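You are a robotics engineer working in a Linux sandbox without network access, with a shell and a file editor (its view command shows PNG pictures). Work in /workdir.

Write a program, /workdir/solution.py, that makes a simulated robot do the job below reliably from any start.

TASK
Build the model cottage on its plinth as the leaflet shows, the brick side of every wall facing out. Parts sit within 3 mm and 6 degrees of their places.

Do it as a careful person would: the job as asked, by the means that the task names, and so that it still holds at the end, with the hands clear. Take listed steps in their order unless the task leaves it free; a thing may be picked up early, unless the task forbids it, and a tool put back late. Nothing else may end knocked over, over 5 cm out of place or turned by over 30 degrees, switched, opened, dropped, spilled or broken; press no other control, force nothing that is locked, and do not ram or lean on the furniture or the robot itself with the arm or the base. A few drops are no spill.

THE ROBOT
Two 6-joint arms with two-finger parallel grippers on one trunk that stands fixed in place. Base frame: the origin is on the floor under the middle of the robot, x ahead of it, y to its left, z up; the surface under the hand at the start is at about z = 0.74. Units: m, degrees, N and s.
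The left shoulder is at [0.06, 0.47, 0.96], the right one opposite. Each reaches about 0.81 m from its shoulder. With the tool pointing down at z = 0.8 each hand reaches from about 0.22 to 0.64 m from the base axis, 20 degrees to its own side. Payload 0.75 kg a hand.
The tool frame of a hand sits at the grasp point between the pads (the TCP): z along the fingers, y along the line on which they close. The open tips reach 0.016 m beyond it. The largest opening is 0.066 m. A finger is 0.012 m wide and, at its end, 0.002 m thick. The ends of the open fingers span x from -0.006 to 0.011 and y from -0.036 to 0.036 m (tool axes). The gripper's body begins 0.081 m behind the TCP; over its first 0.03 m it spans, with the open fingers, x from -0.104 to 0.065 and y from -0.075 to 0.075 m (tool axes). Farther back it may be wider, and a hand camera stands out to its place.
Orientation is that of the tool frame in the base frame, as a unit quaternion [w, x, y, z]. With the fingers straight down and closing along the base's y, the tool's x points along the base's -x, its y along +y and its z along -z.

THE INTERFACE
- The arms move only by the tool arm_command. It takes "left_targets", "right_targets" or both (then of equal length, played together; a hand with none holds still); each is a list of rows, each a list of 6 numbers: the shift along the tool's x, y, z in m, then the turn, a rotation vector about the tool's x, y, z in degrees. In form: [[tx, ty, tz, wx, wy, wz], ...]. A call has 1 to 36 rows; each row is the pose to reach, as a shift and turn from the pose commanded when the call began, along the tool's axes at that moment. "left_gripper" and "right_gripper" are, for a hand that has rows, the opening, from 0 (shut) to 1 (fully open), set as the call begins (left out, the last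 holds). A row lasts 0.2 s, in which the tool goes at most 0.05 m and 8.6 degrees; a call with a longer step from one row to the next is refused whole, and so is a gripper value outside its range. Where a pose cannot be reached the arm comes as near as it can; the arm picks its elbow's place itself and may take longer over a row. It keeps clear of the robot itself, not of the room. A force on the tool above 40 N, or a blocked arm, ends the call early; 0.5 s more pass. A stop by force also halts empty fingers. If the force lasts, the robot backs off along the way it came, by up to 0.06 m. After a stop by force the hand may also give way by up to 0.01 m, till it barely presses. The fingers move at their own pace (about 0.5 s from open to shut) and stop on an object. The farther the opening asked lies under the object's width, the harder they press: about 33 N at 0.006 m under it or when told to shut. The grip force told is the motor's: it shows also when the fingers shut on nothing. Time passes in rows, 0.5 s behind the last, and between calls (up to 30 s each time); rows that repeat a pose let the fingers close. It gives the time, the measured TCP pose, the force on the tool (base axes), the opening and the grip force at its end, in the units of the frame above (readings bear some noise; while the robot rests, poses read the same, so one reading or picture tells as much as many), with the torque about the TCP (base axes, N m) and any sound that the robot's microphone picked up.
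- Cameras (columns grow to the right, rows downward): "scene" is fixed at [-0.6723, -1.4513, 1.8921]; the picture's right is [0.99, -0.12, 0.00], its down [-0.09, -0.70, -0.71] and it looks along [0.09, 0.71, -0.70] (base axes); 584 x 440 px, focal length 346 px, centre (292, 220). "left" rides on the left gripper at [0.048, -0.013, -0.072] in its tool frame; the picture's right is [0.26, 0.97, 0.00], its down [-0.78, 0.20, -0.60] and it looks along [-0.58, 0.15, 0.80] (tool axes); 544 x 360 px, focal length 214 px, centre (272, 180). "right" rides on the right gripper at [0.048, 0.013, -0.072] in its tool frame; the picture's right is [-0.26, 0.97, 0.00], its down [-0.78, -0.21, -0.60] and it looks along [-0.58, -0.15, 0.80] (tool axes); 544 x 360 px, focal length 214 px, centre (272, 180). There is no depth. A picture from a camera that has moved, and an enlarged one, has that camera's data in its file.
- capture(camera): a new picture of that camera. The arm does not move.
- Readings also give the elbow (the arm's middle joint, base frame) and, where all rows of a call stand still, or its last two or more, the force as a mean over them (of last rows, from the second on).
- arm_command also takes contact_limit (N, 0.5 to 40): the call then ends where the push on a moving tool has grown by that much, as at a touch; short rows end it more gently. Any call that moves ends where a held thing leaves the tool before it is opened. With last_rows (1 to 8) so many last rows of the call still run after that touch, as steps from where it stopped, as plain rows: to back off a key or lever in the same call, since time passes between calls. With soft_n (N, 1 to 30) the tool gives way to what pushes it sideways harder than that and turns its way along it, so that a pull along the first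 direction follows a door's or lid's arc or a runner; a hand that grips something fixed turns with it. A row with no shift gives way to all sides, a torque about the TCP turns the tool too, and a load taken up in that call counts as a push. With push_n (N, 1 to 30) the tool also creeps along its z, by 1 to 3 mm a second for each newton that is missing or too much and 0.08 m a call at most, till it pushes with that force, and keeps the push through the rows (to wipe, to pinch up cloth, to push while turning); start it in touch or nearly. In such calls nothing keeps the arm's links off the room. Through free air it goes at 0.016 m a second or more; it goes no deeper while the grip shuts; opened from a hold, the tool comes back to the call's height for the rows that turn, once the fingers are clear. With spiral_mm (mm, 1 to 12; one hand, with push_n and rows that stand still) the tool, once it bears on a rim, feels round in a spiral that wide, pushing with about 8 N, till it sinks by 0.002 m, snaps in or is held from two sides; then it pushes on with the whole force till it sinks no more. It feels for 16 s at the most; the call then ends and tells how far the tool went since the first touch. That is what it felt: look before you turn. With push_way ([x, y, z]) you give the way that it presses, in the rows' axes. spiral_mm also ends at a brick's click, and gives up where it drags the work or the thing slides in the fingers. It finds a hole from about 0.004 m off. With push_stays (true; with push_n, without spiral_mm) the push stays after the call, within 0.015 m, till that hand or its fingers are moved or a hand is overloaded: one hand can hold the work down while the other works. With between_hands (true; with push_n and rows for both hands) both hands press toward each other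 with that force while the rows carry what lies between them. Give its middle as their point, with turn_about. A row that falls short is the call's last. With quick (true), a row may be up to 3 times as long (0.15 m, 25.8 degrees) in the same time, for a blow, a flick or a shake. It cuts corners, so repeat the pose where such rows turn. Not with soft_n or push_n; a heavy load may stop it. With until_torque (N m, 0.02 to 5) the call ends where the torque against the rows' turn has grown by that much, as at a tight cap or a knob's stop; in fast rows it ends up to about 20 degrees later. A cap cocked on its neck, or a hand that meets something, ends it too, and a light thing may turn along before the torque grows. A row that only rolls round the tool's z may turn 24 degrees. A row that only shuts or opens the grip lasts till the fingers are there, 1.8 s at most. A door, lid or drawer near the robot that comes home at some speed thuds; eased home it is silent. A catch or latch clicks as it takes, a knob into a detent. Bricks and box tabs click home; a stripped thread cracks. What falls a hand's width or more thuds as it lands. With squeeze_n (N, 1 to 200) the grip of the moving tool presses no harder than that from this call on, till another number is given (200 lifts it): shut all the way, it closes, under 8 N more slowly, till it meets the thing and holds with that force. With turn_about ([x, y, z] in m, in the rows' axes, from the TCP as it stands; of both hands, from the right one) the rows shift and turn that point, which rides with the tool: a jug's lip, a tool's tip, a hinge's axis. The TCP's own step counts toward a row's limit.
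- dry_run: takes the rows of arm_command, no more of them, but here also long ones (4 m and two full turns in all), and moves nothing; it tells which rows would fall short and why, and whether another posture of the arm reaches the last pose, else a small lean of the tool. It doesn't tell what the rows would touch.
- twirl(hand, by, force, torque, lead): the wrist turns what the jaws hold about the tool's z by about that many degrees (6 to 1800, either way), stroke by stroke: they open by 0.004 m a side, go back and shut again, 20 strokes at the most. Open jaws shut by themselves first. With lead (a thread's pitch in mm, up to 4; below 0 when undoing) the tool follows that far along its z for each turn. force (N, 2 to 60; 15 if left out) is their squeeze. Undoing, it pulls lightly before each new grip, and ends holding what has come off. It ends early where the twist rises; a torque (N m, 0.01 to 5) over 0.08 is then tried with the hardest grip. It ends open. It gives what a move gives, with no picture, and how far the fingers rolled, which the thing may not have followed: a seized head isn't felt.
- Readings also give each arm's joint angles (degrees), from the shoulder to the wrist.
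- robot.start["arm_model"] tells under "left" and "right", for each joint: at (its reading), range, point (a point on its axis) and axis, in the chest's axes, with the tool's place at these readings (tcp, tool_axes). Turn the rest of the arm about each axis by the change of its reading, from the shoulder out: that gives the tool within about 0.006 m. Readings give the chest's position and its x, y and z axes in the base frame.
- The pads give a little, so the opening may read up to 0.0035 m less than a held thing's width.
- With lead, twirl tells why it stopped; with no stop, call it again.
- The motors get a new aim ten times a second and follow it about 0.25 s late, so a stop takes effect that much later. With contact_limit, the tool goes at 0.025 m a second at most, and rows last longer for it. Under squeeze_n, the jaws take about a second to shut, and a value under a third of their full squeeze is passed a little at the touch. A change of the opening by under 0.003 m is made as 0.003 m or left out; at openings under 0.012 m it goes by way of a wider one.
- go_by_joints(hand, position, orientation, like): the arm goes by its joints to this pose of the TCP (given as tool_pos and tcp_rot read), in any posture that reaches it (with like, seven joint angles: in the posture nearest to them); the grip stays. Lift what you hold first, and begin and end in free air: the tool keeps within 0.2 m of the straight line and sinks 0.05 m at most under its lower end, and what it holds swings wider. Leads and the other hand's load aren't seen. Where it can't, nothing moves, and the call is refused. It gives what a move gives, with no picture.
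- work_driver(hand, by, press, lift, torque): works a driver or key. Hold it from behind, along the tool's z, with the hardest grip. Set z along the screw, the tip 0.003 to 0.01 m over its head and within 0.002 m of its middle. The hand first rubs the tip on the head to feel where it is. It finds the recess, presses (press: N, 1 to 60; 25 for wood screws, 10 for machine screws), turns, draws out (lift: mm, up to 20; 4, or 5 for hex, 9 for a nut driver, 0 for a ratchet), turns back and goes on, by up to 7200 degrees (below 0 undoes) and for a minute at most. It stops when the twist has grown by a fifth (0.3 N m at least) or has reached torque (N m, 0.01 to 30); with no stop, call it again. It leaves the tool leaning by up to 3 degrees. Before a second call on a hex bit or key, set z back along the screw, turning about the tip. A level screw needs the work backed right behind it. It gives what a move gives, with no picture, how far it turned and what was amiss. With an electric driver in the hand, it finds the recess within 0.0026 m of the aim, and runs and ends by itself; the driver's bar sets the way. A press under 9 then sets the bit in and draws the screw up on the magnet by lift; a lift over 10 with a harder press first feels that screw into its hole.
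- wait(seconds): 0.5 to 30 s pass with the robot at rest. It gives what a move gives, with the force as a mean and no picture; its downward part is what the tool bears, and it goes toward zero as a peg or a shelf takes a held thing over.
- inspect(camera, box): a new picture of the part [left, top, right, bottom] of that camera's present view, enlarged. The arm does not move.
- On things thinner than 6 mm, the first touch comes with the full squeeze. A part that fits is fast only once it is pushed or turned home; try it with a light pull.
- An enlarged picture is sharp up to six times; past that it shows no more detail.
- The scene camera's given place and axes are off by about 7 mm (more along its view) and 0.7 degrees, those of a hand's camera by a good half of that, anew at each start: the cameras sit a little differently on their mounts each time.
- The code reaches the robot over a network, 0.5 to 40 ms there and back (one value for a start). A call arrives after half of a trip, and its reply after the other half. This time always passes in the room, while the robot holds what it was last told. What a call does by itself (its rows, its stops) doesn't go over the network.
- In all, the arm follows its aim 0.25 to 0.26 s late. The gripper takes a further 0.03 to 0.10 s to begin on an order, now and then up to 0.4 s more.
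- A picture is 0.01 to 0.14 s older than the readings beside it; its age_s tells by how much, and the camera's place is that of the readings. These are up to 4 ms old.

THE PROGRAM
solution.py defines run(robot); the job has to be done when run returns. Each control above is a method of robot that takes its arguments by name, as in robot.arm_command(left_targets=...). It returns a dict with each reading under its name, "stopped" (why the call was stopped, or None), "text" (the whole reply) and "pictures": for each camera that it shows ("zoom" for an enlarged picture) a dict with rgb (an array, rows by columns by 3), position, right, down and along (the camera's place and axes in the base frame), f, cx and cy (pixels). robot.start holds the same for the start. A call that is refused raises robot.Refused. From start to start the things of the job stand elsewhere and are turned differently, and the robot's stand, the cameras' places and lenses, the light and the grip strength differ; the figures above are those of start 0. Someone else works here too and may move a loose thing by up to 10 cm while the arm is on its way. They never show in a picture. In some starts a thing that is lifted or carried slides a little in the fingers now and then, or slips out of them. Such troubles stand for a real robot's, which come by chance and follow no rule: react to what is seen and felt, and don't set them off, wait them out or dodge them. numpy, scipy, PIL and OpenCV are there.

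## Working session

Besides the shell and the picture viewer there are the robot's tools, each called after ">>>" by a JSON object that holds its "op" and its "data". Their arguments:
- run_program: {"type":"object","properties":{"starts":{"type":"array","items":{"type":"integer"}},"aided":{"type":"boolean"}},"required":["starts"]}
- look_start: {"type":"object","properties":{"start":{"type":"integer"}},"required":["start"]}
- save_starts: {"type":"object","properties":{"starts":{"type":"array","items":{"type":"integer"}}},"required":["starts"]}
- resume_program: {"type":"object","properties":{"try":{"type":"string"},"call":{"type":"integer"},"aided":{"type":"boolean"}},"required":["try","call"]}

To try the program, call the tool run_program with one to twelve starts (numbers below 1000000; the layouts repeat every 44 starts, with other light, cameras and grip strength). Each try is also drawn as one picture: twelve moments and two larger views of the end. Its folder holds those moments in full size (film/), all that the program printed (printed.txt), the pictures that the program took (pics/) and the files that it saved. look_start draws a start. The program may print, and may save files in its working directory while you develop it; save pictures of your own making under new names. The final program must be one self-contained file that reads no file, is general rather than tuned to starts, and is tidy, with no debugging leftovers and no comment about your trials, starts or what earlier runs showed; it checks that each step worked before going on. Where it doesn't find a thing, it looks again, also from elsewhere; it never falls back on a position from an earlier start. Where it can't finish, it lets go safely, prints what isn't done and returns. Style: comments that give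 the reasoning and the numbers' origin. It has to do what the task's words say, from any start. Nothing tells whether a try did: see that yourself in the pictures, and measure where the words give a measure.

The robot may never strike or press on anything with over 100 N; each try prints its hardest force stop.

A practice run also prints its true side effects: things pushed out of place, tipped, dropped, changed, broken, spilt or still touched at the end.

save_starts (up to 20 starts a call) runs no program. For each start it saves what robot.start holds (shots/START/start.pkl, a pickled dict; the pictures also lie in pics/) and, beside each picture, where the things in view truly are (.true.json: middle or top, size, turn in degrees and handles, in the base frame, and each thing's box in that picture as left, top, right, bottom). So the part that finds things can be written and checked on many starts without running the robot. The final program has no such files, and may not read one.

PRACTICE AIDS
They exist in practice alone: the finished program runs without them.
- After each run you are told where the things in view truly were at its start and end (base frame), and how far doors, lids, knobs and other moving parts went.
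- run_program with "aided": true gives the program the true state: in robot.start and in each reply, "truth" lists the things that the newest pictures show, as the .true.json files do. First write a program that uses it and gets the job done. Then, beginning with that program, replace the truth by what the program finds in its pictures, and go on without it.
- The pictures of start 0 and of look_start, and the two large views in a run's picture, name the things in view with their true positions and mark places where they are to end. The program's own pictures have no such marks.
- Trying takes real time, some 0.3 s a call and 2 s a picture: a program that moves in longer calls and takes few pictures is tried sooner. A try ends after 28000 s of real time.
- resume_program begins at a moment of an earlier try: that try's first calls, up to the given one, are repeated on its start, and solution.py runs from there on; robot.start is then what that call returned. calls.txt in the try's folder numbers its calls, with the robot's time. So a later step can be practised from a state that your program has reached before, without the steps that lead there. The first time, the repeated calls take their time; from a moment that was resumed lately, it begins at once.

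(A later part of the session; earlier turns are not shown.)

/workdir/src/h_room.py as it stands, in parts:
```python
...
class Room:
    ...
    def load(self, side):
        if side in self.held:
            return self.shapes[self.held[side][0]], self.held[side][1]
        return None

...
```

```bash
cd /workdir/runs; grep -vE "  fit|checkpoint|close|lifted|both" 024_start30/log.txt | cut -c1-150 | tail -n +3 | head -120; grep REPLY 024_start13/log.txt; tail -3 024_start13/moves.txt
```

```text
[  93   11] plan door [('right', array([ 0.,  0., 47.]), array([-0.26,  0.  , -0.97]))]
[ 117   12] hover door 0.94 1.85 [-0.04  1.02 -1.54 -0.31  0.17 20.5 ]
[ 121   12]   press 1 2 [ 0.18 -0.1  -0.22  1.01 -0.24 -0.09] [2.1 2.3 1.9]
[ 122   12]   press 1 0 [ 0.15 -0.14  0.04  0.5   0.29  0.88] [-2.2 -3.1  2.6]
[ 122   12] seat 0.05029960248753798 0.0 [ 0.15 -0.14  0.04  0.5   0.29  0.38] [-2.2 -3.1  2.6]
[ 127   13] built door True [ 0.02  0.11  0.19  0.3  -0.41  0.16]
[ 127   13] plan stack [('right', array([  0.,   0., 141.]), array([ 0.5 ,  0.  , -0.87]))]
[ 151   15] hover stack 0.95 0.81 [ 0.4   0.7  -0.1   1.05  0.24 15.53]
[ 154   15]   press 1 8 [-0.01  0.    0.19  0.52  0.3   0.51] [0.3 0.3 2.1]
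[ 155   15]   press 1 0 [-0.08  0.05 -0.16  0.74  0.05  0.96] [0.5 1.9 4.5]
[ 155   15] seat 0.20649493415836506 0.0 [-0.08  0.05 -0.16  0.74  0.05  0.46] [0.5 1.9 4.5]
[ 161   16] built stack True [ 0.44  0.15 -0.29 -0.33 -0.05  0.16]
[ 162   17] plan pier 1 [('right', array([ 0.,  0., 61.]), array([-0.71,  0.  , -0.71])), ('left', array([ 0.,  0., 10.]), array([-0.  , -0.71,  0.71]
[ 263   20] hover pier 1 2.52 0.42 [ 0.38 -0.11  0.13 -2.47 -0.62 16.27]
[ 267   21]   press 1 7 [ 0.2   0.02  0.08 -0.4  -0.42  0.2 ] [-4.  -4.4  2.6]
[ 269   21]   press 1 0 [ 0.16 -0.41 -0.01  0.55  1.19  2.89] [-1.9 -1.8  0.1]
[ 277   21]   press 2 0 [ 0.29  0.22 -0.07  0.59  0.71  0.78] [3.4 2.8 7.2]
[ 277   21] seat 0.3029510204751684 0.0 [ 0.29  0.22 -0.07  0.59  0.71  0.28] [3.4 2.8 7.2]
[ 282   21] built pier 1 True [ 0.12  0.09 -0.68 -0.08 -0.1  -0.3 ]
[ 283   22] plan pier 4 [('left', array([ 0.,  0., 61.]), array([ 0.  ,  0.16, -0.99]))]
[ 312   24] hover pier 4 1.98 1.83 [-0.66 -1.7  -0.05 -1.89  1.5  15.48]
[ 317   24]   press 1 7 [-0.04 -0.04 -0.01  0.35 -0.52  0.52] [-0.3  0.1  2.3]
[ 319   24]   press 1 0 [ 0.   -0.06  0.08  0.47 -0.49  1.14] [ 1.7 -0.9  6.3]
[ 319   24] seat 0.01633671565363426 0.0 [ 0.   -0.06  0.08  0.47 -0.49  0.64] [ 1.7 -0.9  6.3]
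[ 323   25] built pier 4 True [-0.12  0.21 -0.12 -0.35  0.27  0.13]
[ 324   25] plan pier 2 [('left', array([ 0.,  0., 61.]), array([ 0.71,  0.  , -0.71]))]
[ 365   28] hover pier 2 1.29 0.41 [-0.31 -0.03 -0.27  0.08 -1.15 20.12]
[ 369   28]   press 1 7 [ 0.18 -0.42 -0.58  1.16 -1.39  5.09] [-0.3 -2.2  7.1]
[ 376   28]   press 2 7 [ 0.56 -0.1  -0.42  0.75 -0.68 -3.59] [-1.7  5.7  0.7]
[ 379   28]   press 1 0 [ 0.22  0.1  -0.26  0.57 -0.49  1.38] [  4.7 -12.9  -2.6]
[ 379   28] seat 2.423077063058863 0.0 [ 0.22  0.1  -0.26  0.57 -0.49  0.88] [  4.7 -12.9  -2.6]
[ 384   29] built pier 2 True [-0.37 -0.04 -1.49 -0.33 -0.09  0.16]
[ 384   29] plan pier 3 [('left', array([ 0.,  0., 61.]), array([ 0.,  0., -1.]))]
[ 410   31] hover pier 3 4.46 1.32 [-1.17 -0.36 -0.47 -1.47 -3.81 18.82]
[ 416   31]   press 1 7 [-0.16 -0.19  0.07 -0.79 -0.26 -0.47] [-1.   2.1  1.4]
[ 418   31]   press 1 0 [-0.16 -0.21 -0.04 -0.14 -0.85  1.73] [-2.   2.2  3.7]
[ 418   31] seat 0.030589017191387534 0.0 [-0.16 -0.21 -0.04 -0.14 -0.85  1.23] [-2.   2.2  3.7]
[ 424   32] built pier 3 True [-0.13 -0.19  0.6  -0.39  0.01  0.99]
[ 424   33] plan first gable [('left', array([  0.,   0., 104.]), array([ 0.,  0., -1.]))]
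[ 448   35] hover first gable 1.39 1.11 [-0.44  0.56 -0.85 -0.69  0.31 17.16]
[ 453   35]   press 1 64 [-0.05 -0.06  0.08 -0.83 -0.56 -0.04] [ 7.4 -8.7  1.6]
[ 458   35]   press 1 43 [-0.04 -0.04  0.06 -0.29 -0.53 -1.31] [ 1.2 -1.2  2.5]
[ 461   35]   press 1 21 [ 0.03  0.03 -0.03  0.05  0.34 -2.22] [ 1.  -1.7  2.3]
[ 464   35]   press 1 0 [-0.25 -0.28 -0.02  1.8  -0.2   1.52] [1.  1.4 7. ]
[ 464   35] seat 0.011949901068593847 0.0 [-0.25 -0.28 -0.02  1.8  -0.2   1.02] [1.  1.4 7. ]
[ 470   36] built first gable True [ 0.16 -0.38  0.24 -0.42  0.03  0.27]
[ 470   36] plan second gable [('left', array([-18.,   0.,  90.]), array([ 0.87,  0.  , -0.5 ]))]
[ 524   40] hover second gable 1.14 1.32 [ 0.15 -1.31  0.02 -0.26  1.09 19.4 ]
[ 528   40]   press 1 64 [ 0.01 -0.04 -0.43 -1.   -0.41 -0.71] [ 2.3 -3.2  1.8]
[ 532   40]   press 1 43 [ 0.04  0.15 -0.31 -0.04  0.25 -0.32] [ 1.  -2.4  2.4]
[ 535   40]   press 1 21 [ 0.31  0.2  -0.25 -0.39  0.46 -2.96] [-3.1  9.4  1.8]
[ 539   40]   press 1 0 [-0.15  0.06 -0.19  0.11 -0.52  2.32] [-1.6  6.2  2. ]
[ 539   40] seat 2.6077840532308594 0.0 [-0.15  0.06 -0.19  0.11 -0.52  1.82] [-1.6  6.2  2. ]
[ 544   41] built second gable True [-0.59  0.2  -0.3  -0.83 -1.31  1.02]
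[ 546   43] plan doorway wall [('left', array([ 6.,  0., 63.]), array([ 0.38,  0.  , -0.92]))]
[ 577   45] hover doorway wall 2.0 0.72 [ 0.09 -0.36 -0.61  0.39 -1.79 18.8 ]
[ 582   45]   press 1 64 [ 0.    0.07 -0.02  0.04  0.04 -0.48] [ 1.6 -1.8  1.2]
[ 585   45]   press 1 43 [ 0.12 -0.01 -0.1  -0.5   0.36 -0.02] [ 0.6 -0.8  1.8]
[ 588   45]   press 1 21 [-0.08  0.15 -0.09 -1.02  0.    0.11] [ 1.4 -1.1  1.2]
[ 591   45]   press 1 0 [-0.17  0.11 -0.1  -1.14  0.35  1.3 ] [ 1.4 -1.2  3. ]
[ 591   45] seat 0.6515506241317467 0.0 [-0.17  0.11 -0.1  -1.14  0.35  0.8 ] [ 1.4 -1.2  3. ]
[ 596   46] built doorway wall True [ 0.06 -1.38  0.13  0.71  0.14  1.68]
[ 597   48] plan weathered wall [('left', array([ 0.,  0., 63.]), array([-0.38,  0.  , -0.92]))]
[ 630   50] hover weathered wall 3.97 1.13 [ 0.46 -0.65 -0.8   2.5   2.05 18.51]
[ 635   50]   press 1 64 [ 0.23  0.35  0.2  -0.86  0.56 -0.95] [-1.9  0.2 -0.4]
[ 638   50]   press 1 43 [ 0.03  0.04  0.08 -0.34  0.54  1.85] [ 1.9 -1.5  1.4]
[ 642   50]   press 1 21 [ 0.06  0.02 -0.07  0.18 -0.34  1.82] [ 1.6 -0.5  2.5]
[ 646   50]   press 1 0 [-0.02  0.02 -0.18  0.49 -0.59  2.28] [ 2.4 -1.7  4.4]
[ 646   50] seat 0.29162374608132957 0.0 [-0.02  0.02 -0.18  0.49 -0.59  1.78] [ 2.4 -1.7  4.4]
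[ 653   52] built weathered wall True [-0.02 -0.02 -0.15 -0.84  0.66  0.73]
[ 653   52] plan roof [('right', array([-25.,   0.,  68.]), array([-0.5 ,  0.  , -0.87]))]
[ 697   55] hover roof 4.26 0.94 [-0.14  0.85 -0.4  -3.26 -1.4  15.97]
[ 702   55]   press 1 35 [ 0.99 -0.95 -0.37  2.08 -1.3  10.63] [9.6 5.9 4.2]
[ 709   55]   press 2 35 [-0.61  0.   -0.58  5.24 -4.95 -5.98] [ 2.7 -1.5  0.6]
[ 713   55]   press 1 21 [-0.04 -0.56 -0.51  5.47 -4.21  2.53] [9.7 5.  2.3]
[ 720   55]   press 2 21 [-0.35  0.24  0.07  0.38  0.11 -4.75] [1.6 1.9 2.5]
[ 724   55]   press 1 0 [ 0.49 -0.16 -0.18  0.05  0.87  3.85] [9.1 9.5 2. ]
[ 737   55]   press 2 0 [ 0.59  0.32 -0.18  0.11  3.34  0.2 ] [4.6 5.5 8.7]
[ 737   55] seat 1.075374608771701 0.0 [ 0.59  0.32 -0.18  0.11  3.34 -0.3 ] [4.6 5.5 8.7]
[ 745   57] built roof True [ 0.88  0.31 -0.13 -0.51  2.69 -0.11]
[ 748   59] plan lamp post [('right', array([ 0.,  0., 66.]), array([-0.,  0., -1.]))]
[ 785   62] hover lamp post 1.45 0.77 [-0.31 -0.38  0.59 -0.23  1.42 19.79]
[ 789   62]   press 1 7 [-0.08 -0.05  0.1   1.16 -0.76 -1.95] [2.7 1.5 2.1]
[ 791   62]   press 1 0 [ 0.15 -0.2  -0.06  1.04  0.06  1.22] [ 2.   1.6 10.5]
[ 791   62] seat 0.01127220671573582 0.0 [ 0.15 -0.2  -0.06  1.04  0.06  0.72] [ 2.   1.6 10.5]
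[ 797   63] built lamp post True [-0.05  0.32 -0.01 -0.68  0.62  0.28]
[ 799   64] plan pot [('right', array([ 0.,  0., 13.]), array([-0.  , -0.5 , -0.87]))]
[ 855   66] hover pot 3.22 1.4 [-1.2  -0.55 -0.48 -2.61 -1.71 16.6 ]
[ 860   66]   press 1 0 [ 1.51 -0.31 -0.03  1.27  4.49 10.84] [ 4.1  3.3 12.1]
[ 872   66]   press 2 0 [ 1.29 -0.09 -0.07  1.6   3.44 10.87] [3.  3.4 9. ]
[ 882   66]   press None 0 [ 1.4  -0.11 -0.47  1.03  2.75 10.87] [-0.6  0.2  9.6]
[ 884   67] hover pot 2.1 2.16 [ 2.1   0.36 -0.32  0.31  2.01  3.06]
[ 896   67]   press 1 0 [ 1.82 -0.56 -0.1   0.91  4.51 11.72] [ 5.8  3.6 15.9]
[ 910   67]   press 2 0 [ 1.42 -0.51 -0.49  1.85  3.94 11.86] [-2.5 -2.   8.6]
[ 921   67]   press None 0 [ 1.4  -0.15 -0.36  1.62  1.89 11.53] [ 1.8  1.1 12.3]
[ 923   68] hover pot 1.8 0.73 [ 0.68  0.13 -0.25  1.54  0.84  3.28]
[ 933   68]   press 1 0 [ 1.63 -0.6  -0.38  1.98  4.39 11.82] [ 1.8  1.5 12.1]
[ 943   68]   press 2 0 [ 1.5  -0.49 -0.13  2.28  3.33 11.76] [ 2.5  0.7 10.2]
[ 953   68]   press None 0 [ 1.36 -0.44 -0.28  2.31  3.3  11.78] [ 2.3  1.6 11.3]
[ 955   69] hover pot 3.28 1.15 [ 1.08 -0.12 -0.35  1.92  2.57  3.45]
[ 965   69]   press 1 0 [ 1.7  -0.29 -0.15  1.07  3.73 11.5 ] [ 5.4  3.8 15.3]
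[ 974   69]   press 2 0 [ 1.75 -0.19 -0.19  1.63  4.03 11.85] [ 4.2  3.2 13.6]
[ 985   69]   press None 0 [ 1.38 -0.27 -0.32  1.39  2.32 11.63] [ 2.3  0.4 11.6]
[ 986   70] hover pot 2.87 1.46 [ 1.41 -0.2  -0.34  1.02  2.61  3.15]
[ 999   70]   press 1 0 [ 1.01 -0.66  0.13  0.51  1.01 11.77] [8.8 5.7 4.5]
[1011   70]   press 2 0 [ 1.22  0.12 -0.43  0.15  1.67 11.39] [-2.  -2.5  9.1]
[1022   70]   press None 0 [ 1.2  -0.29 -0.25  1.62  1.26 11.49] [ 1.5  1.1 12.6]
[1024   71] hover pot 2.96 1.33 [ 1.32 -0.02 -0.16  1.15  2.7   2.94]
[1036   71]   press 1 0 [ 1.   -0.37  0.01  0.27  2.05 11.31] [ 3.6  1.4 12.1]
[1046   71]   press 2 0 [ 1.03 -0.38 -0.36  1.5   1.95 11.28] [ 2.1  1.7 11.6]
[1059   71]   press None 0 [ 1.08 -0.17 -0.26  0.99  1.69 11.44] [-2.8 -2.5  8.1]
[1061   72] hover pot 1.4 1.14 [ 1.07 -0.09 -0.38  0.48  1.23  3.26]
[1069   72]   press 1 0 [ 1.51 -0.19 -0.45  0.89  3.07 11.27] [ 4.8  3.2 15.2]
[1078   72]   press 2 0 [ 1.04 -0.11 -0.55  0.59  2.19 11.64] [-2.8 -2.3  8.4]
[1087   72]   press None 0 [ 1.16 -0.2  -0.22  1.29  1.78 11.59] [ 2.9  0.8 11.6]
[1089   73] hover pot 1.3 1.19 [ 1.14 -0.19 -0.31  0.84  0.9   3.31]
[1102   73]   press 1 0 [ 0.86 -0.4  -0.02  0.42  1.33 11.95] [-1.7 -2.7  9.2]
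[1113   73]   press 2 0 [ 1.23 -0.36 -0.5   2.08  2.91 11.8 ] [ 5.6  3.  12.1]
[1122   73]   press None 0 [ 1.41 -0.19 -0.48  2.43  3.17 11.7 ] [ 6.7  4.6 13.7]
[ 303   23] REPLY 114 ['stopped in row 9 (left hand): the held thing left the tool; the commanded pose is now the measured one']
[ 294] l 1 - [0.26 0.18 0.27 0.19 0.69 0.29] [ 1.2 -0.3  2.9] 41.2 
[ 296] l 1 T [ 0.01 -0.15  0.09  0.6   0.06 -1.33] [ 1.4 -1.   1.7] 41.2 
[ 303] l 2 T [-0.01 -0.18  0.09  0.57 -0.22  0.36] [-0.6  0.  -0.8] 0.0 stopped in row 9 (left hand): the held thing left the tool; the commanded pose is now the measured one
```

```bash
cd /workdir; python -c "
import json,glob
for f in sorted(glob.glob('shots/30/pics/*scene*.true.json')):
    d=json.load(open(f)); d=d if isinstance(d,list) else d.get('things',d)
    for t in d: print(t if 'stack' in str(t) else (t.get('name'),t.get('size')))
"; cd runs/024_start30; grep -E "  fit.* (roof|pot) " log.txt | cut -c1-190 | head -8; ls pics | tail -30 | head -12
```

```text
('cottage plinth', [0.21, 0.172, 0.026])
('corner pier', [0.024, 0.024, 0.087])
('corner pier', [0.024, 0.024, 0.087])
('corner pier', [0.024, 0.024, 0.087])
('corner pier', [0.024, 0.024, 0.087])
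('doorway wall', [0.117, 0.006, 0.072])
('weathered wall', [0.117, 0.006, 0.072])
('gable wall', [0.109, 0.006, 0.121])
('gable wall', [0.109, 0.006, 0.121])
('model door', [0.032, 0.005, 0.068])
{'name': 'chimney stack', 'centre': [0.324, -0.337, 0.839], 'size': [0.022, 0.022, 0.178], 'yaw': -93.0, 'tilt': 0, 'foot_top_z': [0.75, 0.928]}
('model lamp post', [0.017, 0.017, 0.097])
('slate roof', [0.172, 0.136, 0.072])
('chimney pot', [0.018, 0.018, 0.024])
('wall parts board', [0.25, 0.29, 0.03])
('roof parts board', [0.25, 0.29, 0.026])
[ 659   52]   fit33 roof [('r', 0.69, 203)] {'roof bo': 0.69} moved [ 0.63 -0.37  0.08 -0.09 -0.6   0.08]
[ 697   55]   fit34 roof [('l', 0.6, 129), ('r', 0.72, 75)] {'plinth': 0.69, 'stack': 0.0, 'doorway': 0.0, 'weather': 0.0} moved [ 0.01  0.54 -0.23 -1.33 -1.3   0.26]
[ 745   57]   fit35 roof [('l', 0.66, 176), ('r', 0.67, 182)] {'plinth': 0.71, 'stack': 0.63, 'doorway': 0.0, 'weather': 0.0} moved [ 0.88  0.31 -0.1  -0.77  3.76 -0.11]
[ 809   64]   fit39 pot [('r', 0.73, 66)] {'roof bo': 0.72} moved [-1.46  1.55 -0.05 -0.86 -0.45 -0.67]
[ 855   66]   fit40 pot [('l', 0.6, 54), ('r', 0.67, 49)] {'plinth': 0.72, 'roof': 0.62, 'stack': 0.66, 'second ': 0.0} moved [-1.05 -0.79 -0.33 -0.64 -0.7   2.52]
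[ 884   67]   fit41 pot [('l', 0.76, 52), ('r', 0.72, 51)] {'plinth': 0.65, 'roof': 0.65, 'stack': 0.65, 'second ': 0.0} moved [0.67 0.36 0.23 0.04 0.3  0.87]
[ 923   68]   fit42 pot [('l', 0.75, 52), ('r', 0.77, 51)] {'plinth': 0.64, 'roof': 0.65, 'stack': 0.66, 'second ': 0.0} moved [-0.8   0.26  0.14  0.22 -0.26  0.12]
[ 955   69]   fit43 pot [('l', 0.84, 53), ('r', 0.75, 48)] {'plinth': 0.64, 'roof': 0.65, 'stack': 0.64, 'second ': 0.0} moved [-0.31  0.32 -0.01  0.    0.1   0.07]
354_zoom.json
354_zoom.png
359_zoom.json
359_zoom.png
360_zoom.json
360_zoom.png
367_zoom.json
367_zoom.png
368_zoom.json
368_zoom.png
374_zoom.json
374_zoom.png
```

```bash
cd /workdir/runs/024_start30; python -c "
import cv2,numpy as np
cv2.imwrite('/tmp/a.png',np.vstack([cv2.imread('fits/%03d.jpg'%k) for k in (34,40,47)]))"
```

```text
(no output)
```

View /tmp/a.png

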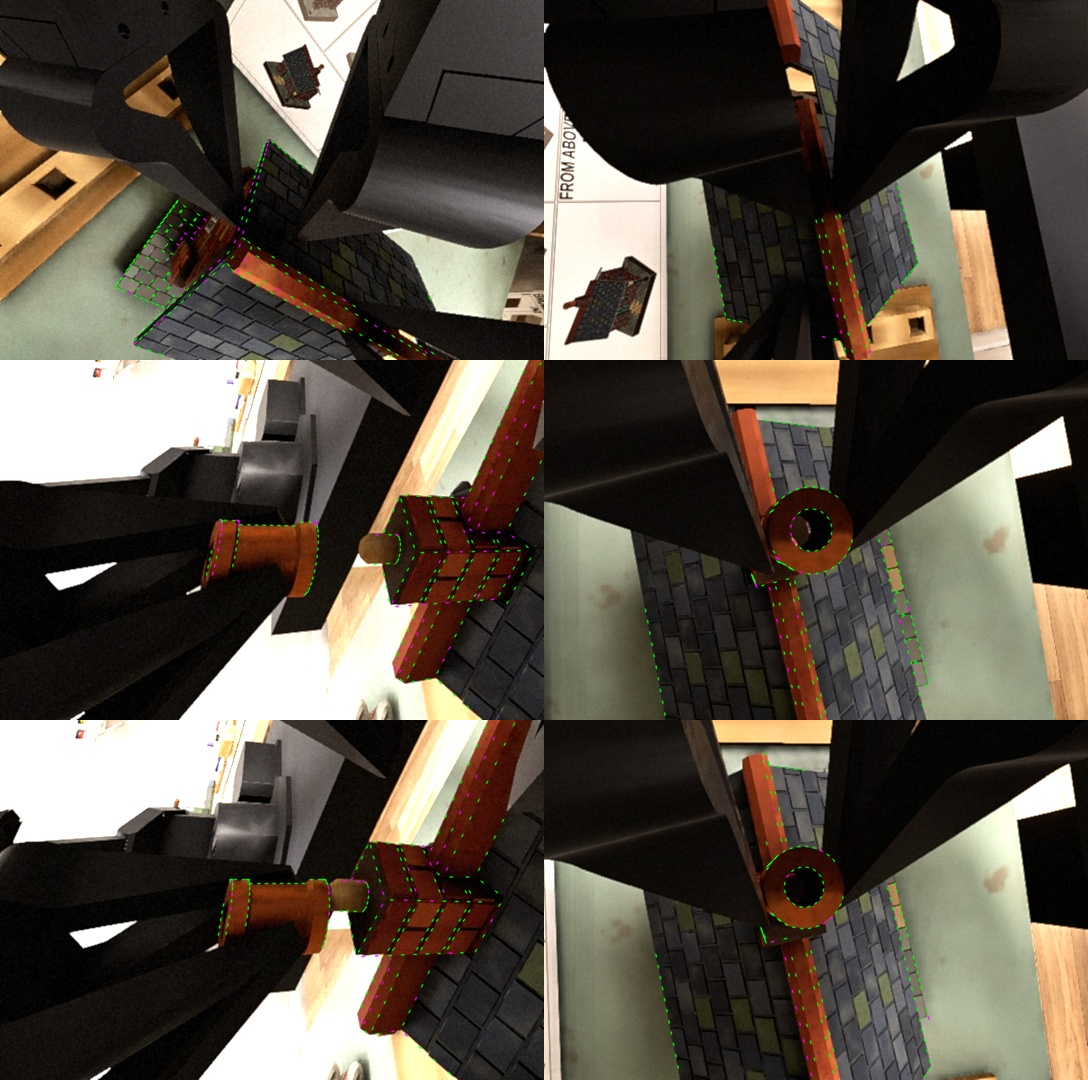

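```bash
cd /workdir; ls; wc -l src/*.py dev/*.py; cat src/a_geometry.py src/b_shape.py
```

```text
dev
pics
runs
shots
solution.py
src
start0
   164 src/a_geometry.py
   113 src/b_shape.py
   276 src/c_kit.py
    38 src/c_robot.py
   258 src/d_fit.py
    71 src/e_kinematics.py
   166 src/f_arm.py
    32 src/g_plinth.py
   199 src/h_room.py
   212 src/i_plan.py
    91 src/j_look.py
   153 src/l_build.py
    44 dev/base.py
    40 dev/devlog.py
    14 dev/mock.py
    21 dev/mont.py
    43 dev/sol_build_dev.py
    50 dev/sv.py
    18 dev/t1.py
    17 dev/t10.py
    39 dev/t11.py
    25 dev/t12.py
    10 dev/t13.py
    11 dev/t14.py
    13 dev/t15.py
    35 dev/t16.py
    21 dev/t17.py
    11 dev/t18.py
    13 dev/t19.py
    76 dev/t2.py
    35 dev/t20.py
     7 dev/t21.py
    18 dev/t22.py
     7 dev/t23.py
     5 dev/t24.py
    22 dev/t25.py
    18 dev/t26.py
    12 dev/t27.py
    16 dev/t28.py
    23 dev/t29.py
    27 dev/t3.py
    24 dev/t30.py
    31 dev/t31.py
    54 dev/t4.py
    13 dev/t5.py
    18 dev/t6.py
    26 dev/t7.py
    18 dev/t8.py
    35 dev/t9.py
    19 dev/truth.py
    20 dev/util.py
    30 dev/world.py
  2752 total
import functools
import itertools

import cv2
import numpy as np
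from scipy.linalg import hadamard
from scipy.optimize import least_squares
from scipy.sparse.csgraph import dijkstra
from scipy.spatial import ConvexHull
from scipy.spatial.transform import Rotation

# ----------------------------------------------------------------------------
# Poses: 4 x 4 matrices, in metres. A small change of a pose is six numbers,
# a turn about the pose's own origin and a shift, both along the base axes.
# ----------------------------------------------------------------------------
MM = 1e-3
DEG = np.pi / 180
EX, EY, EZ = np.eye(3)
RANDOM = np.random.default_rng(0)


def unit(v):
    v = np.asarray(v, float)
    return v / np.maximum(np.linalg.norm(v, axis=-1, keepdims=True), 1e-12)


def cross(a, b):
    """np.cross without its overhead."""
    return np.stack([a[..., 1] * b[..., 2] - a[..., 2] * b[..., 1],
                     a[..., 2] * b[..., 0] - a[..., 0] * b[..., 2],
                     a[..., 0] * b[..., 1] - a[..., 1] * b[..., 0]], -1)


def rot(vector):
    """Rotation matrices of one or many rotation vectors (radians)."""
    vector = np.asarray(vector, float)
    if vector.ndim == 1:
        return cv2.Rodrigues(vector)[0]
    return Rotation.from_rotvec(vector).as_matrix()


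def rotvec(R):
    return Rotation.from_matrix(R).as_rotvec()


def pose(p=(0, 0, 0), R=np.eye(3)):
    p, R = np.asarray(p, float), np.asarray(R, float)
    T = np.zeros(np.broadcast_shapes(p.shape[:-1], R.shape[:-2]) + (4, 4))
    T[..., :3, :3], T[..., :3, 3], T[..., 3, 3] = R, p, 1
    return T


def upright(x, y, z, yaw=0.0):
    return pose((x, y, z), rot(EZ * yaw))


def inv(T):
    R = np.swapaxes(T[..., :3, :3], -1, -2)
    return pose(-(R @ T[..., :3, 3:])[..., 0], R)


def apply(T, points):
    return np.asarray(points) @ T[:3, :3].T + T[:3, 3]


def shifted(T, shift):
    return pose(T[..., :3, 3] + shift, T[..., :3, :3])


def nudged(T, change):
    change = np.asarray(change, float)
    return pose(T[..., :3, 3] + change[..., 3:], rot(change[..., :3]) @ T[..., :3, :3])


def change_to(A, B):
    """The change that takes pose A to pose B."""
    turn = rotvec(B[..., :3, :3] @ np.swapaxes(A[..., :3, :3], -1, -2))
    return np.concatenate([turn, B[..., :3, 3] - A[..., :3, 3]], -1)


def apart(A, B):
    """Distance and angle between two poses."""
    d = change_to(A, B)
    return np.linalg.norm(d[..., 3:], axis=-1), np.linalg.norm(d[..., :3], axis=-1)


def yaw_of(T):
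    return np.arctan2(T[1, 0], T[0, 0])


def spread(turn, shift):
    """Six standard deviations from degrees and millimetres (one value or three each)."""
    return np.r_[np.broadcast_to(turn, 3) * DEG, np.broadcast_to(shift, 3) * MM]


def distinct(ways):
    """Directions without those that repeat an earlier one or its opposite."""
    ways = unit(ways)
    return ways[~np.triu(np.abs(ways @ ways.T) > 0.9995, 1).any(0)]


class Solid:
    """A convex body, for hiding and for collisions."""

    def __init__(self, corners):
        hull = ConvexHull(corners)
        self.corners = np.asarray(corners, float)[hull.vertices]
        keep = np.unique(hull.equations.round(5), axis=0, return_index=True)[1]
        self.planes = hull.equations[keep]      # inside where n.x + d <= 0
        self.middle = (self.corners.min(0) + self.corners.max(0)) / 2
        self.radius = np.linalg.norm(self.corners - self.middle, axis=1).max()
        self.normals = distinct(self.planes[:, :3])
        on = np.abs(self.corners @ self.planes[:, :3].T + self.planes[:, 3]) < 1e-6
        a, b = np.nonzero(np.triu(on @ on.T.astype(int) >= 2, 1))
        self.ways = distinct(self.corners[a] - self.corners[b])

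    def gap(self, other, T):
        """The widest gap to another body, whose poses in this one's axes are T (separating axes)."""
        turn = np.swapaxes(T[:, :3, :3], 1, 2)
        crossed = cross((other.ways @ turn)[:, :, None], self.ways).reshape(len(T), -1, 3)
        axes = np.concatenate([self.normals + 0 * T[:, :1, :3], other.normals @ turn,
                               unit(crossed + 1e-9 * self.normals[0])], 1).transpose(0, 2, 1)
        mine, theirs = self.corners @ axes, (other.corners @ turn + T[:, None, :3, 3]) @ axes
        return np.maximum(theirs.min(1) - mine.max(1), mine.min(1) - theirs.max(1)).max(1)

    def near(self, points):
        return ((points @ self.planes[:, :3].T + self.planes[:, 3]).max(-1) < 0.01).any()

    def hides(self, eyes, points, grow):
        """Which sight lines from eyes to points pass through the body, grown by so much."""
        ray = points - eyes
        eyes = eyes + 0 * ray
        along = np.clip((ray * (self.middle - eyes)).sum(1) / (ray * ray).sum(1), 0, 1)
        miss = eyes + along[:, None] * ray - self.middle
        near = np.flatnonzero((miss * miss).sum(1) < (self.radius + 2 * abs(grow)) ** 2)
        hidden = np.zeros(len(points), bool)
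        if len(near):
            start = eyes[near] @ self.planes[:, :3].T + self.planes[:, 3] - grow
            rate = ray[near] @ self.planes[:, :3].T
            t = -start / np.where(np.abs(rate) < 1e-12, 1e-12, rate)
            enter = np.where(rate < 0, t, 0).max(1)
            leave = np.where(rate >= 0, t, 1).min(1)
            hidden[near] = (enter < leave) & (start.max(1) > 0.004)     # a camera's own housing hides nothing
        return hidden


def clearance(moving, fixed, cap):
    """The least gap, up to `cap`, between moving bodies [(solid, n poses)] and fixed ones [(solid, pose)]."""
    gaps = np.full(len(moving[0][1]), cap)
    bounds = np.array([(c.min(0), c.max(0)) for c in (apply(T, solid.corners) for solid, T in fixed)])
    for solid, T in moving if len(gaps) else ():
        corners = solid.corners @ np.swapaxes(T[:, :3, :3], 1, 2) + T[:, None, :3, 3]
        low, high = corners.min(1), corners.max(1)
        for k in np.flatnonzero(np.maximum(low.min(0) - bounds[:, 1], bounds[:, 0] - high.max(0)).max(1) < cap):
            least = np.maximum(low - bounds[k, 1], bounds[k, 0] - high).max(1)
            near = np.flatnonzero((least < gaps) & (gaps > 0))
            if len(near):
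                gap = fixed[k][0].gap(solid, inv(fixed[k][1]) @ T[near])
                gaps[near] = np.minimum(gaps[near], np.maximum(least[near], gap))
    return gaps


def box_corners(x, y, z):
    return np.array(list(itertools.product(x, y, z)), float)
from a_geometry import *  # DEV

# ----------------------------------------------------------------------------
# Shapes: what a thing looks like (edges, coloured patches) and the room it takes.
# ----------------------------------------------------------------------------
# How the logarithm of (red, green, blue) changes across an edge, toward its marked side.
BRIGHTER = unit([1, 1, 1])
BRICKIER = unit([1, 0.3, 0])
WARMER = unit([1, 0, -1])
ANY = np.zeros(3)
MATERIALS = ["table", "wood", "cobble", "floor", "brick", "mortar", "tenon", "plaster",
             "slate", "clay", "green", "black"]


class Shape:
    """Built in millimetres, kept in metres."""

    def __init__(self, pitch=4.0):
        self.pitch = pitch      # spacing of the points along edges
        self.solids, self.rounds, self._edges, self._fine, self._patches = [], [], [], [], []

    def edge(self, a, b, face, other=None, side=None, tone=ANY, fine=False):
        """A straight edge on one face, or between two. `tone` is the change of colour toward
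        `side`. Fine edges repeat every few millimetres and so help only a fit that is nearly right."""
        a, b = np.array(a, float), np.array(b, float)
        n = max(1, round(np.linalg.norm(b - a) / self.pitch))
        face = unit(face)
        other = face if other is None else unit(other)
        side = -unit(face + other) if side is None else unit(side)
        for t in (np.arange(n) + 0.5) / n:
            self._edges.append([(a + t * (b - a)) * MM, unit(b - a), side, tone, face, other])
            self._fine.append(fine)

    def outline(self, corners, face, tone, skip=(), fine=False):
        """The border of a flat convex figure whose inside differs from its ground by `tone`."""
        corners = np.array(corners, float)
        for i, (a, b) in enumerate(zip(corners, np.roll(corners, -1, 0))):
            if i not in skip:
                side = np.cross(face, b - a)
                self.edge(a, b, face, side=side * np.sign(side @ (corners.mean(0) - a)), tone=tone, fine=fine)

    def patch(self, corners, face, material, where=None):
        """A rectangle of one material; `where` picks the points that belong to it."""
        corner, u, _, v = np.array(corners, float)
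        u, v = u - corner, v - corner
        nu, nv = (max(1, round(np.linalg.norm(w) / (1.8 * self.pitch))) for w in (u, v))
        area = np.linalg.norm(np.cross(u, v)) / (nu * nv) * MM * MM
        for i, j in itertools.product(range(nu), range(nv)):
            p = corner + u * (i + 0.5) / nu + v * (j + 0.5) / nv
            if where is None or where(p):
                self._patches.append(np.r_[p * MM, unit(face), area, MATERIALS.index(material)])

    def solid(self, corners):
        self.solids.append(Solid(np.array(corners, float) * MM))

    def creases(self, corners, rise, skip=(), ends=(0, 1), material=None):
        """The edges of a figure swept along `rise`, but for the sides in `skip`; the figure's
        corners run anticlockwise as seen from the end of `rise`."""
        low, rise = np.array(corners, float), np.array(rise, float)
        walls = unit(np.cross(np.roll(low, -1, 0) - low, rise))
        for i, (a, b) in enumerate(zip(low, np.roll(low, -1, 0))):
            if np.cross(walls[i - 1], walls[i]) @ rise > 0 and not {i, (i - 1) % len(low)} & set(skip):
                self.edge(a, a + rise, walls[i], walls[i - 1])
            if i not in skip:
                for end in ends:
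                    self.edge(a + end * rise, b + end * rise, walls[i], rise * (2 * end - 1))
                if material:
                    self.patch([a, b, b + rise, a + rise], walls[i], material)

    def box(self, x, y, z, material=None, ends=(0, 1)):
        self.solid(box_corners(x, y, z))
        self.creases(level(x, y, z[0]), (0, 0, z[1] - z[0]), ends=ends, material=material)
        for end in ends if material else ():
            self.patch(level(x, y, z[end]), EZ * (2 * end - 1), material)

    def turned(self, z, radius, material, rims=(0, 1)):
        """A cylinder or cone about the z axis: heights and radii at its two ends."""
        self.solid(np.r_[circle(0, 0, z[0], radius[0], 8), circle(0, 0, z[1], radius[1], 8)])
        share = np.linspace(0, 1, 2 * max(1, round((z[1] - z[0]) / self.pitch)) + 1)[1::2]
        self.rounds.append(((z[0] + share * (z[1] - z[0])) * MM, (radius[0] + share * (radius[1] - radius[0])) * MM,
                            (radius[1] - radius[0]) / (z[1] - z[0])))
        for end in rims:
            ring = circle(0, 0, z[end], radius[end], 16)
            for a, b in zip(ring, np.roll(ring, -1, 0)):
                self.edge(a, b, (a + b) * [1, 1, 0], EZ * (2 * end - 1))
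        low, high = (circle(0, 0, height, sum(radius) / 2, 8) for height in z)
        for i in range(8):
            self.patch([low[i - 1], low[i], high[i], high[i - 1]], (low[i - 1] + low[i]) * [1, 1, 0], material)

    def finish(self):
        self.edges, self.fine = np.array(self._edges).reshape(-1, 6, 3), np.array(self._fine, bool)
        self.patches = np.array(self._patches).reshape(-1, 8)
        self.corners = np.concatenate([s.corners for s in self.solids])
        self.bounds = Solid(box_corners(*zip(self.corners.min(0), self.corners.max(0))))
        self.middle = self.bounds.middle
        return self


def level(x, y, z):
    """The corners of a level rectangle."""
    return np.array([(x[0], y[0], z), (x[1], y[0], z), (x[1], y[1], z), (x[0], y[1], z)], float)


def panel(x, y, z):
    """The corners of an upright rectangle along x."""
    return level(x, z, y)[:, [0, 2, 1]]


def circle(x, y, z, radius, n=12):
    """A polygon whose sides touch the circle at their middles."""
    a = (np.arange(n) + 0.5) * 2 * np.pi / n
    r = radius / np.cos(np.pi / n)
    return np.c_[x + r * np.cos(a), y + r * np.sin(a), np.full(n, z)]
```

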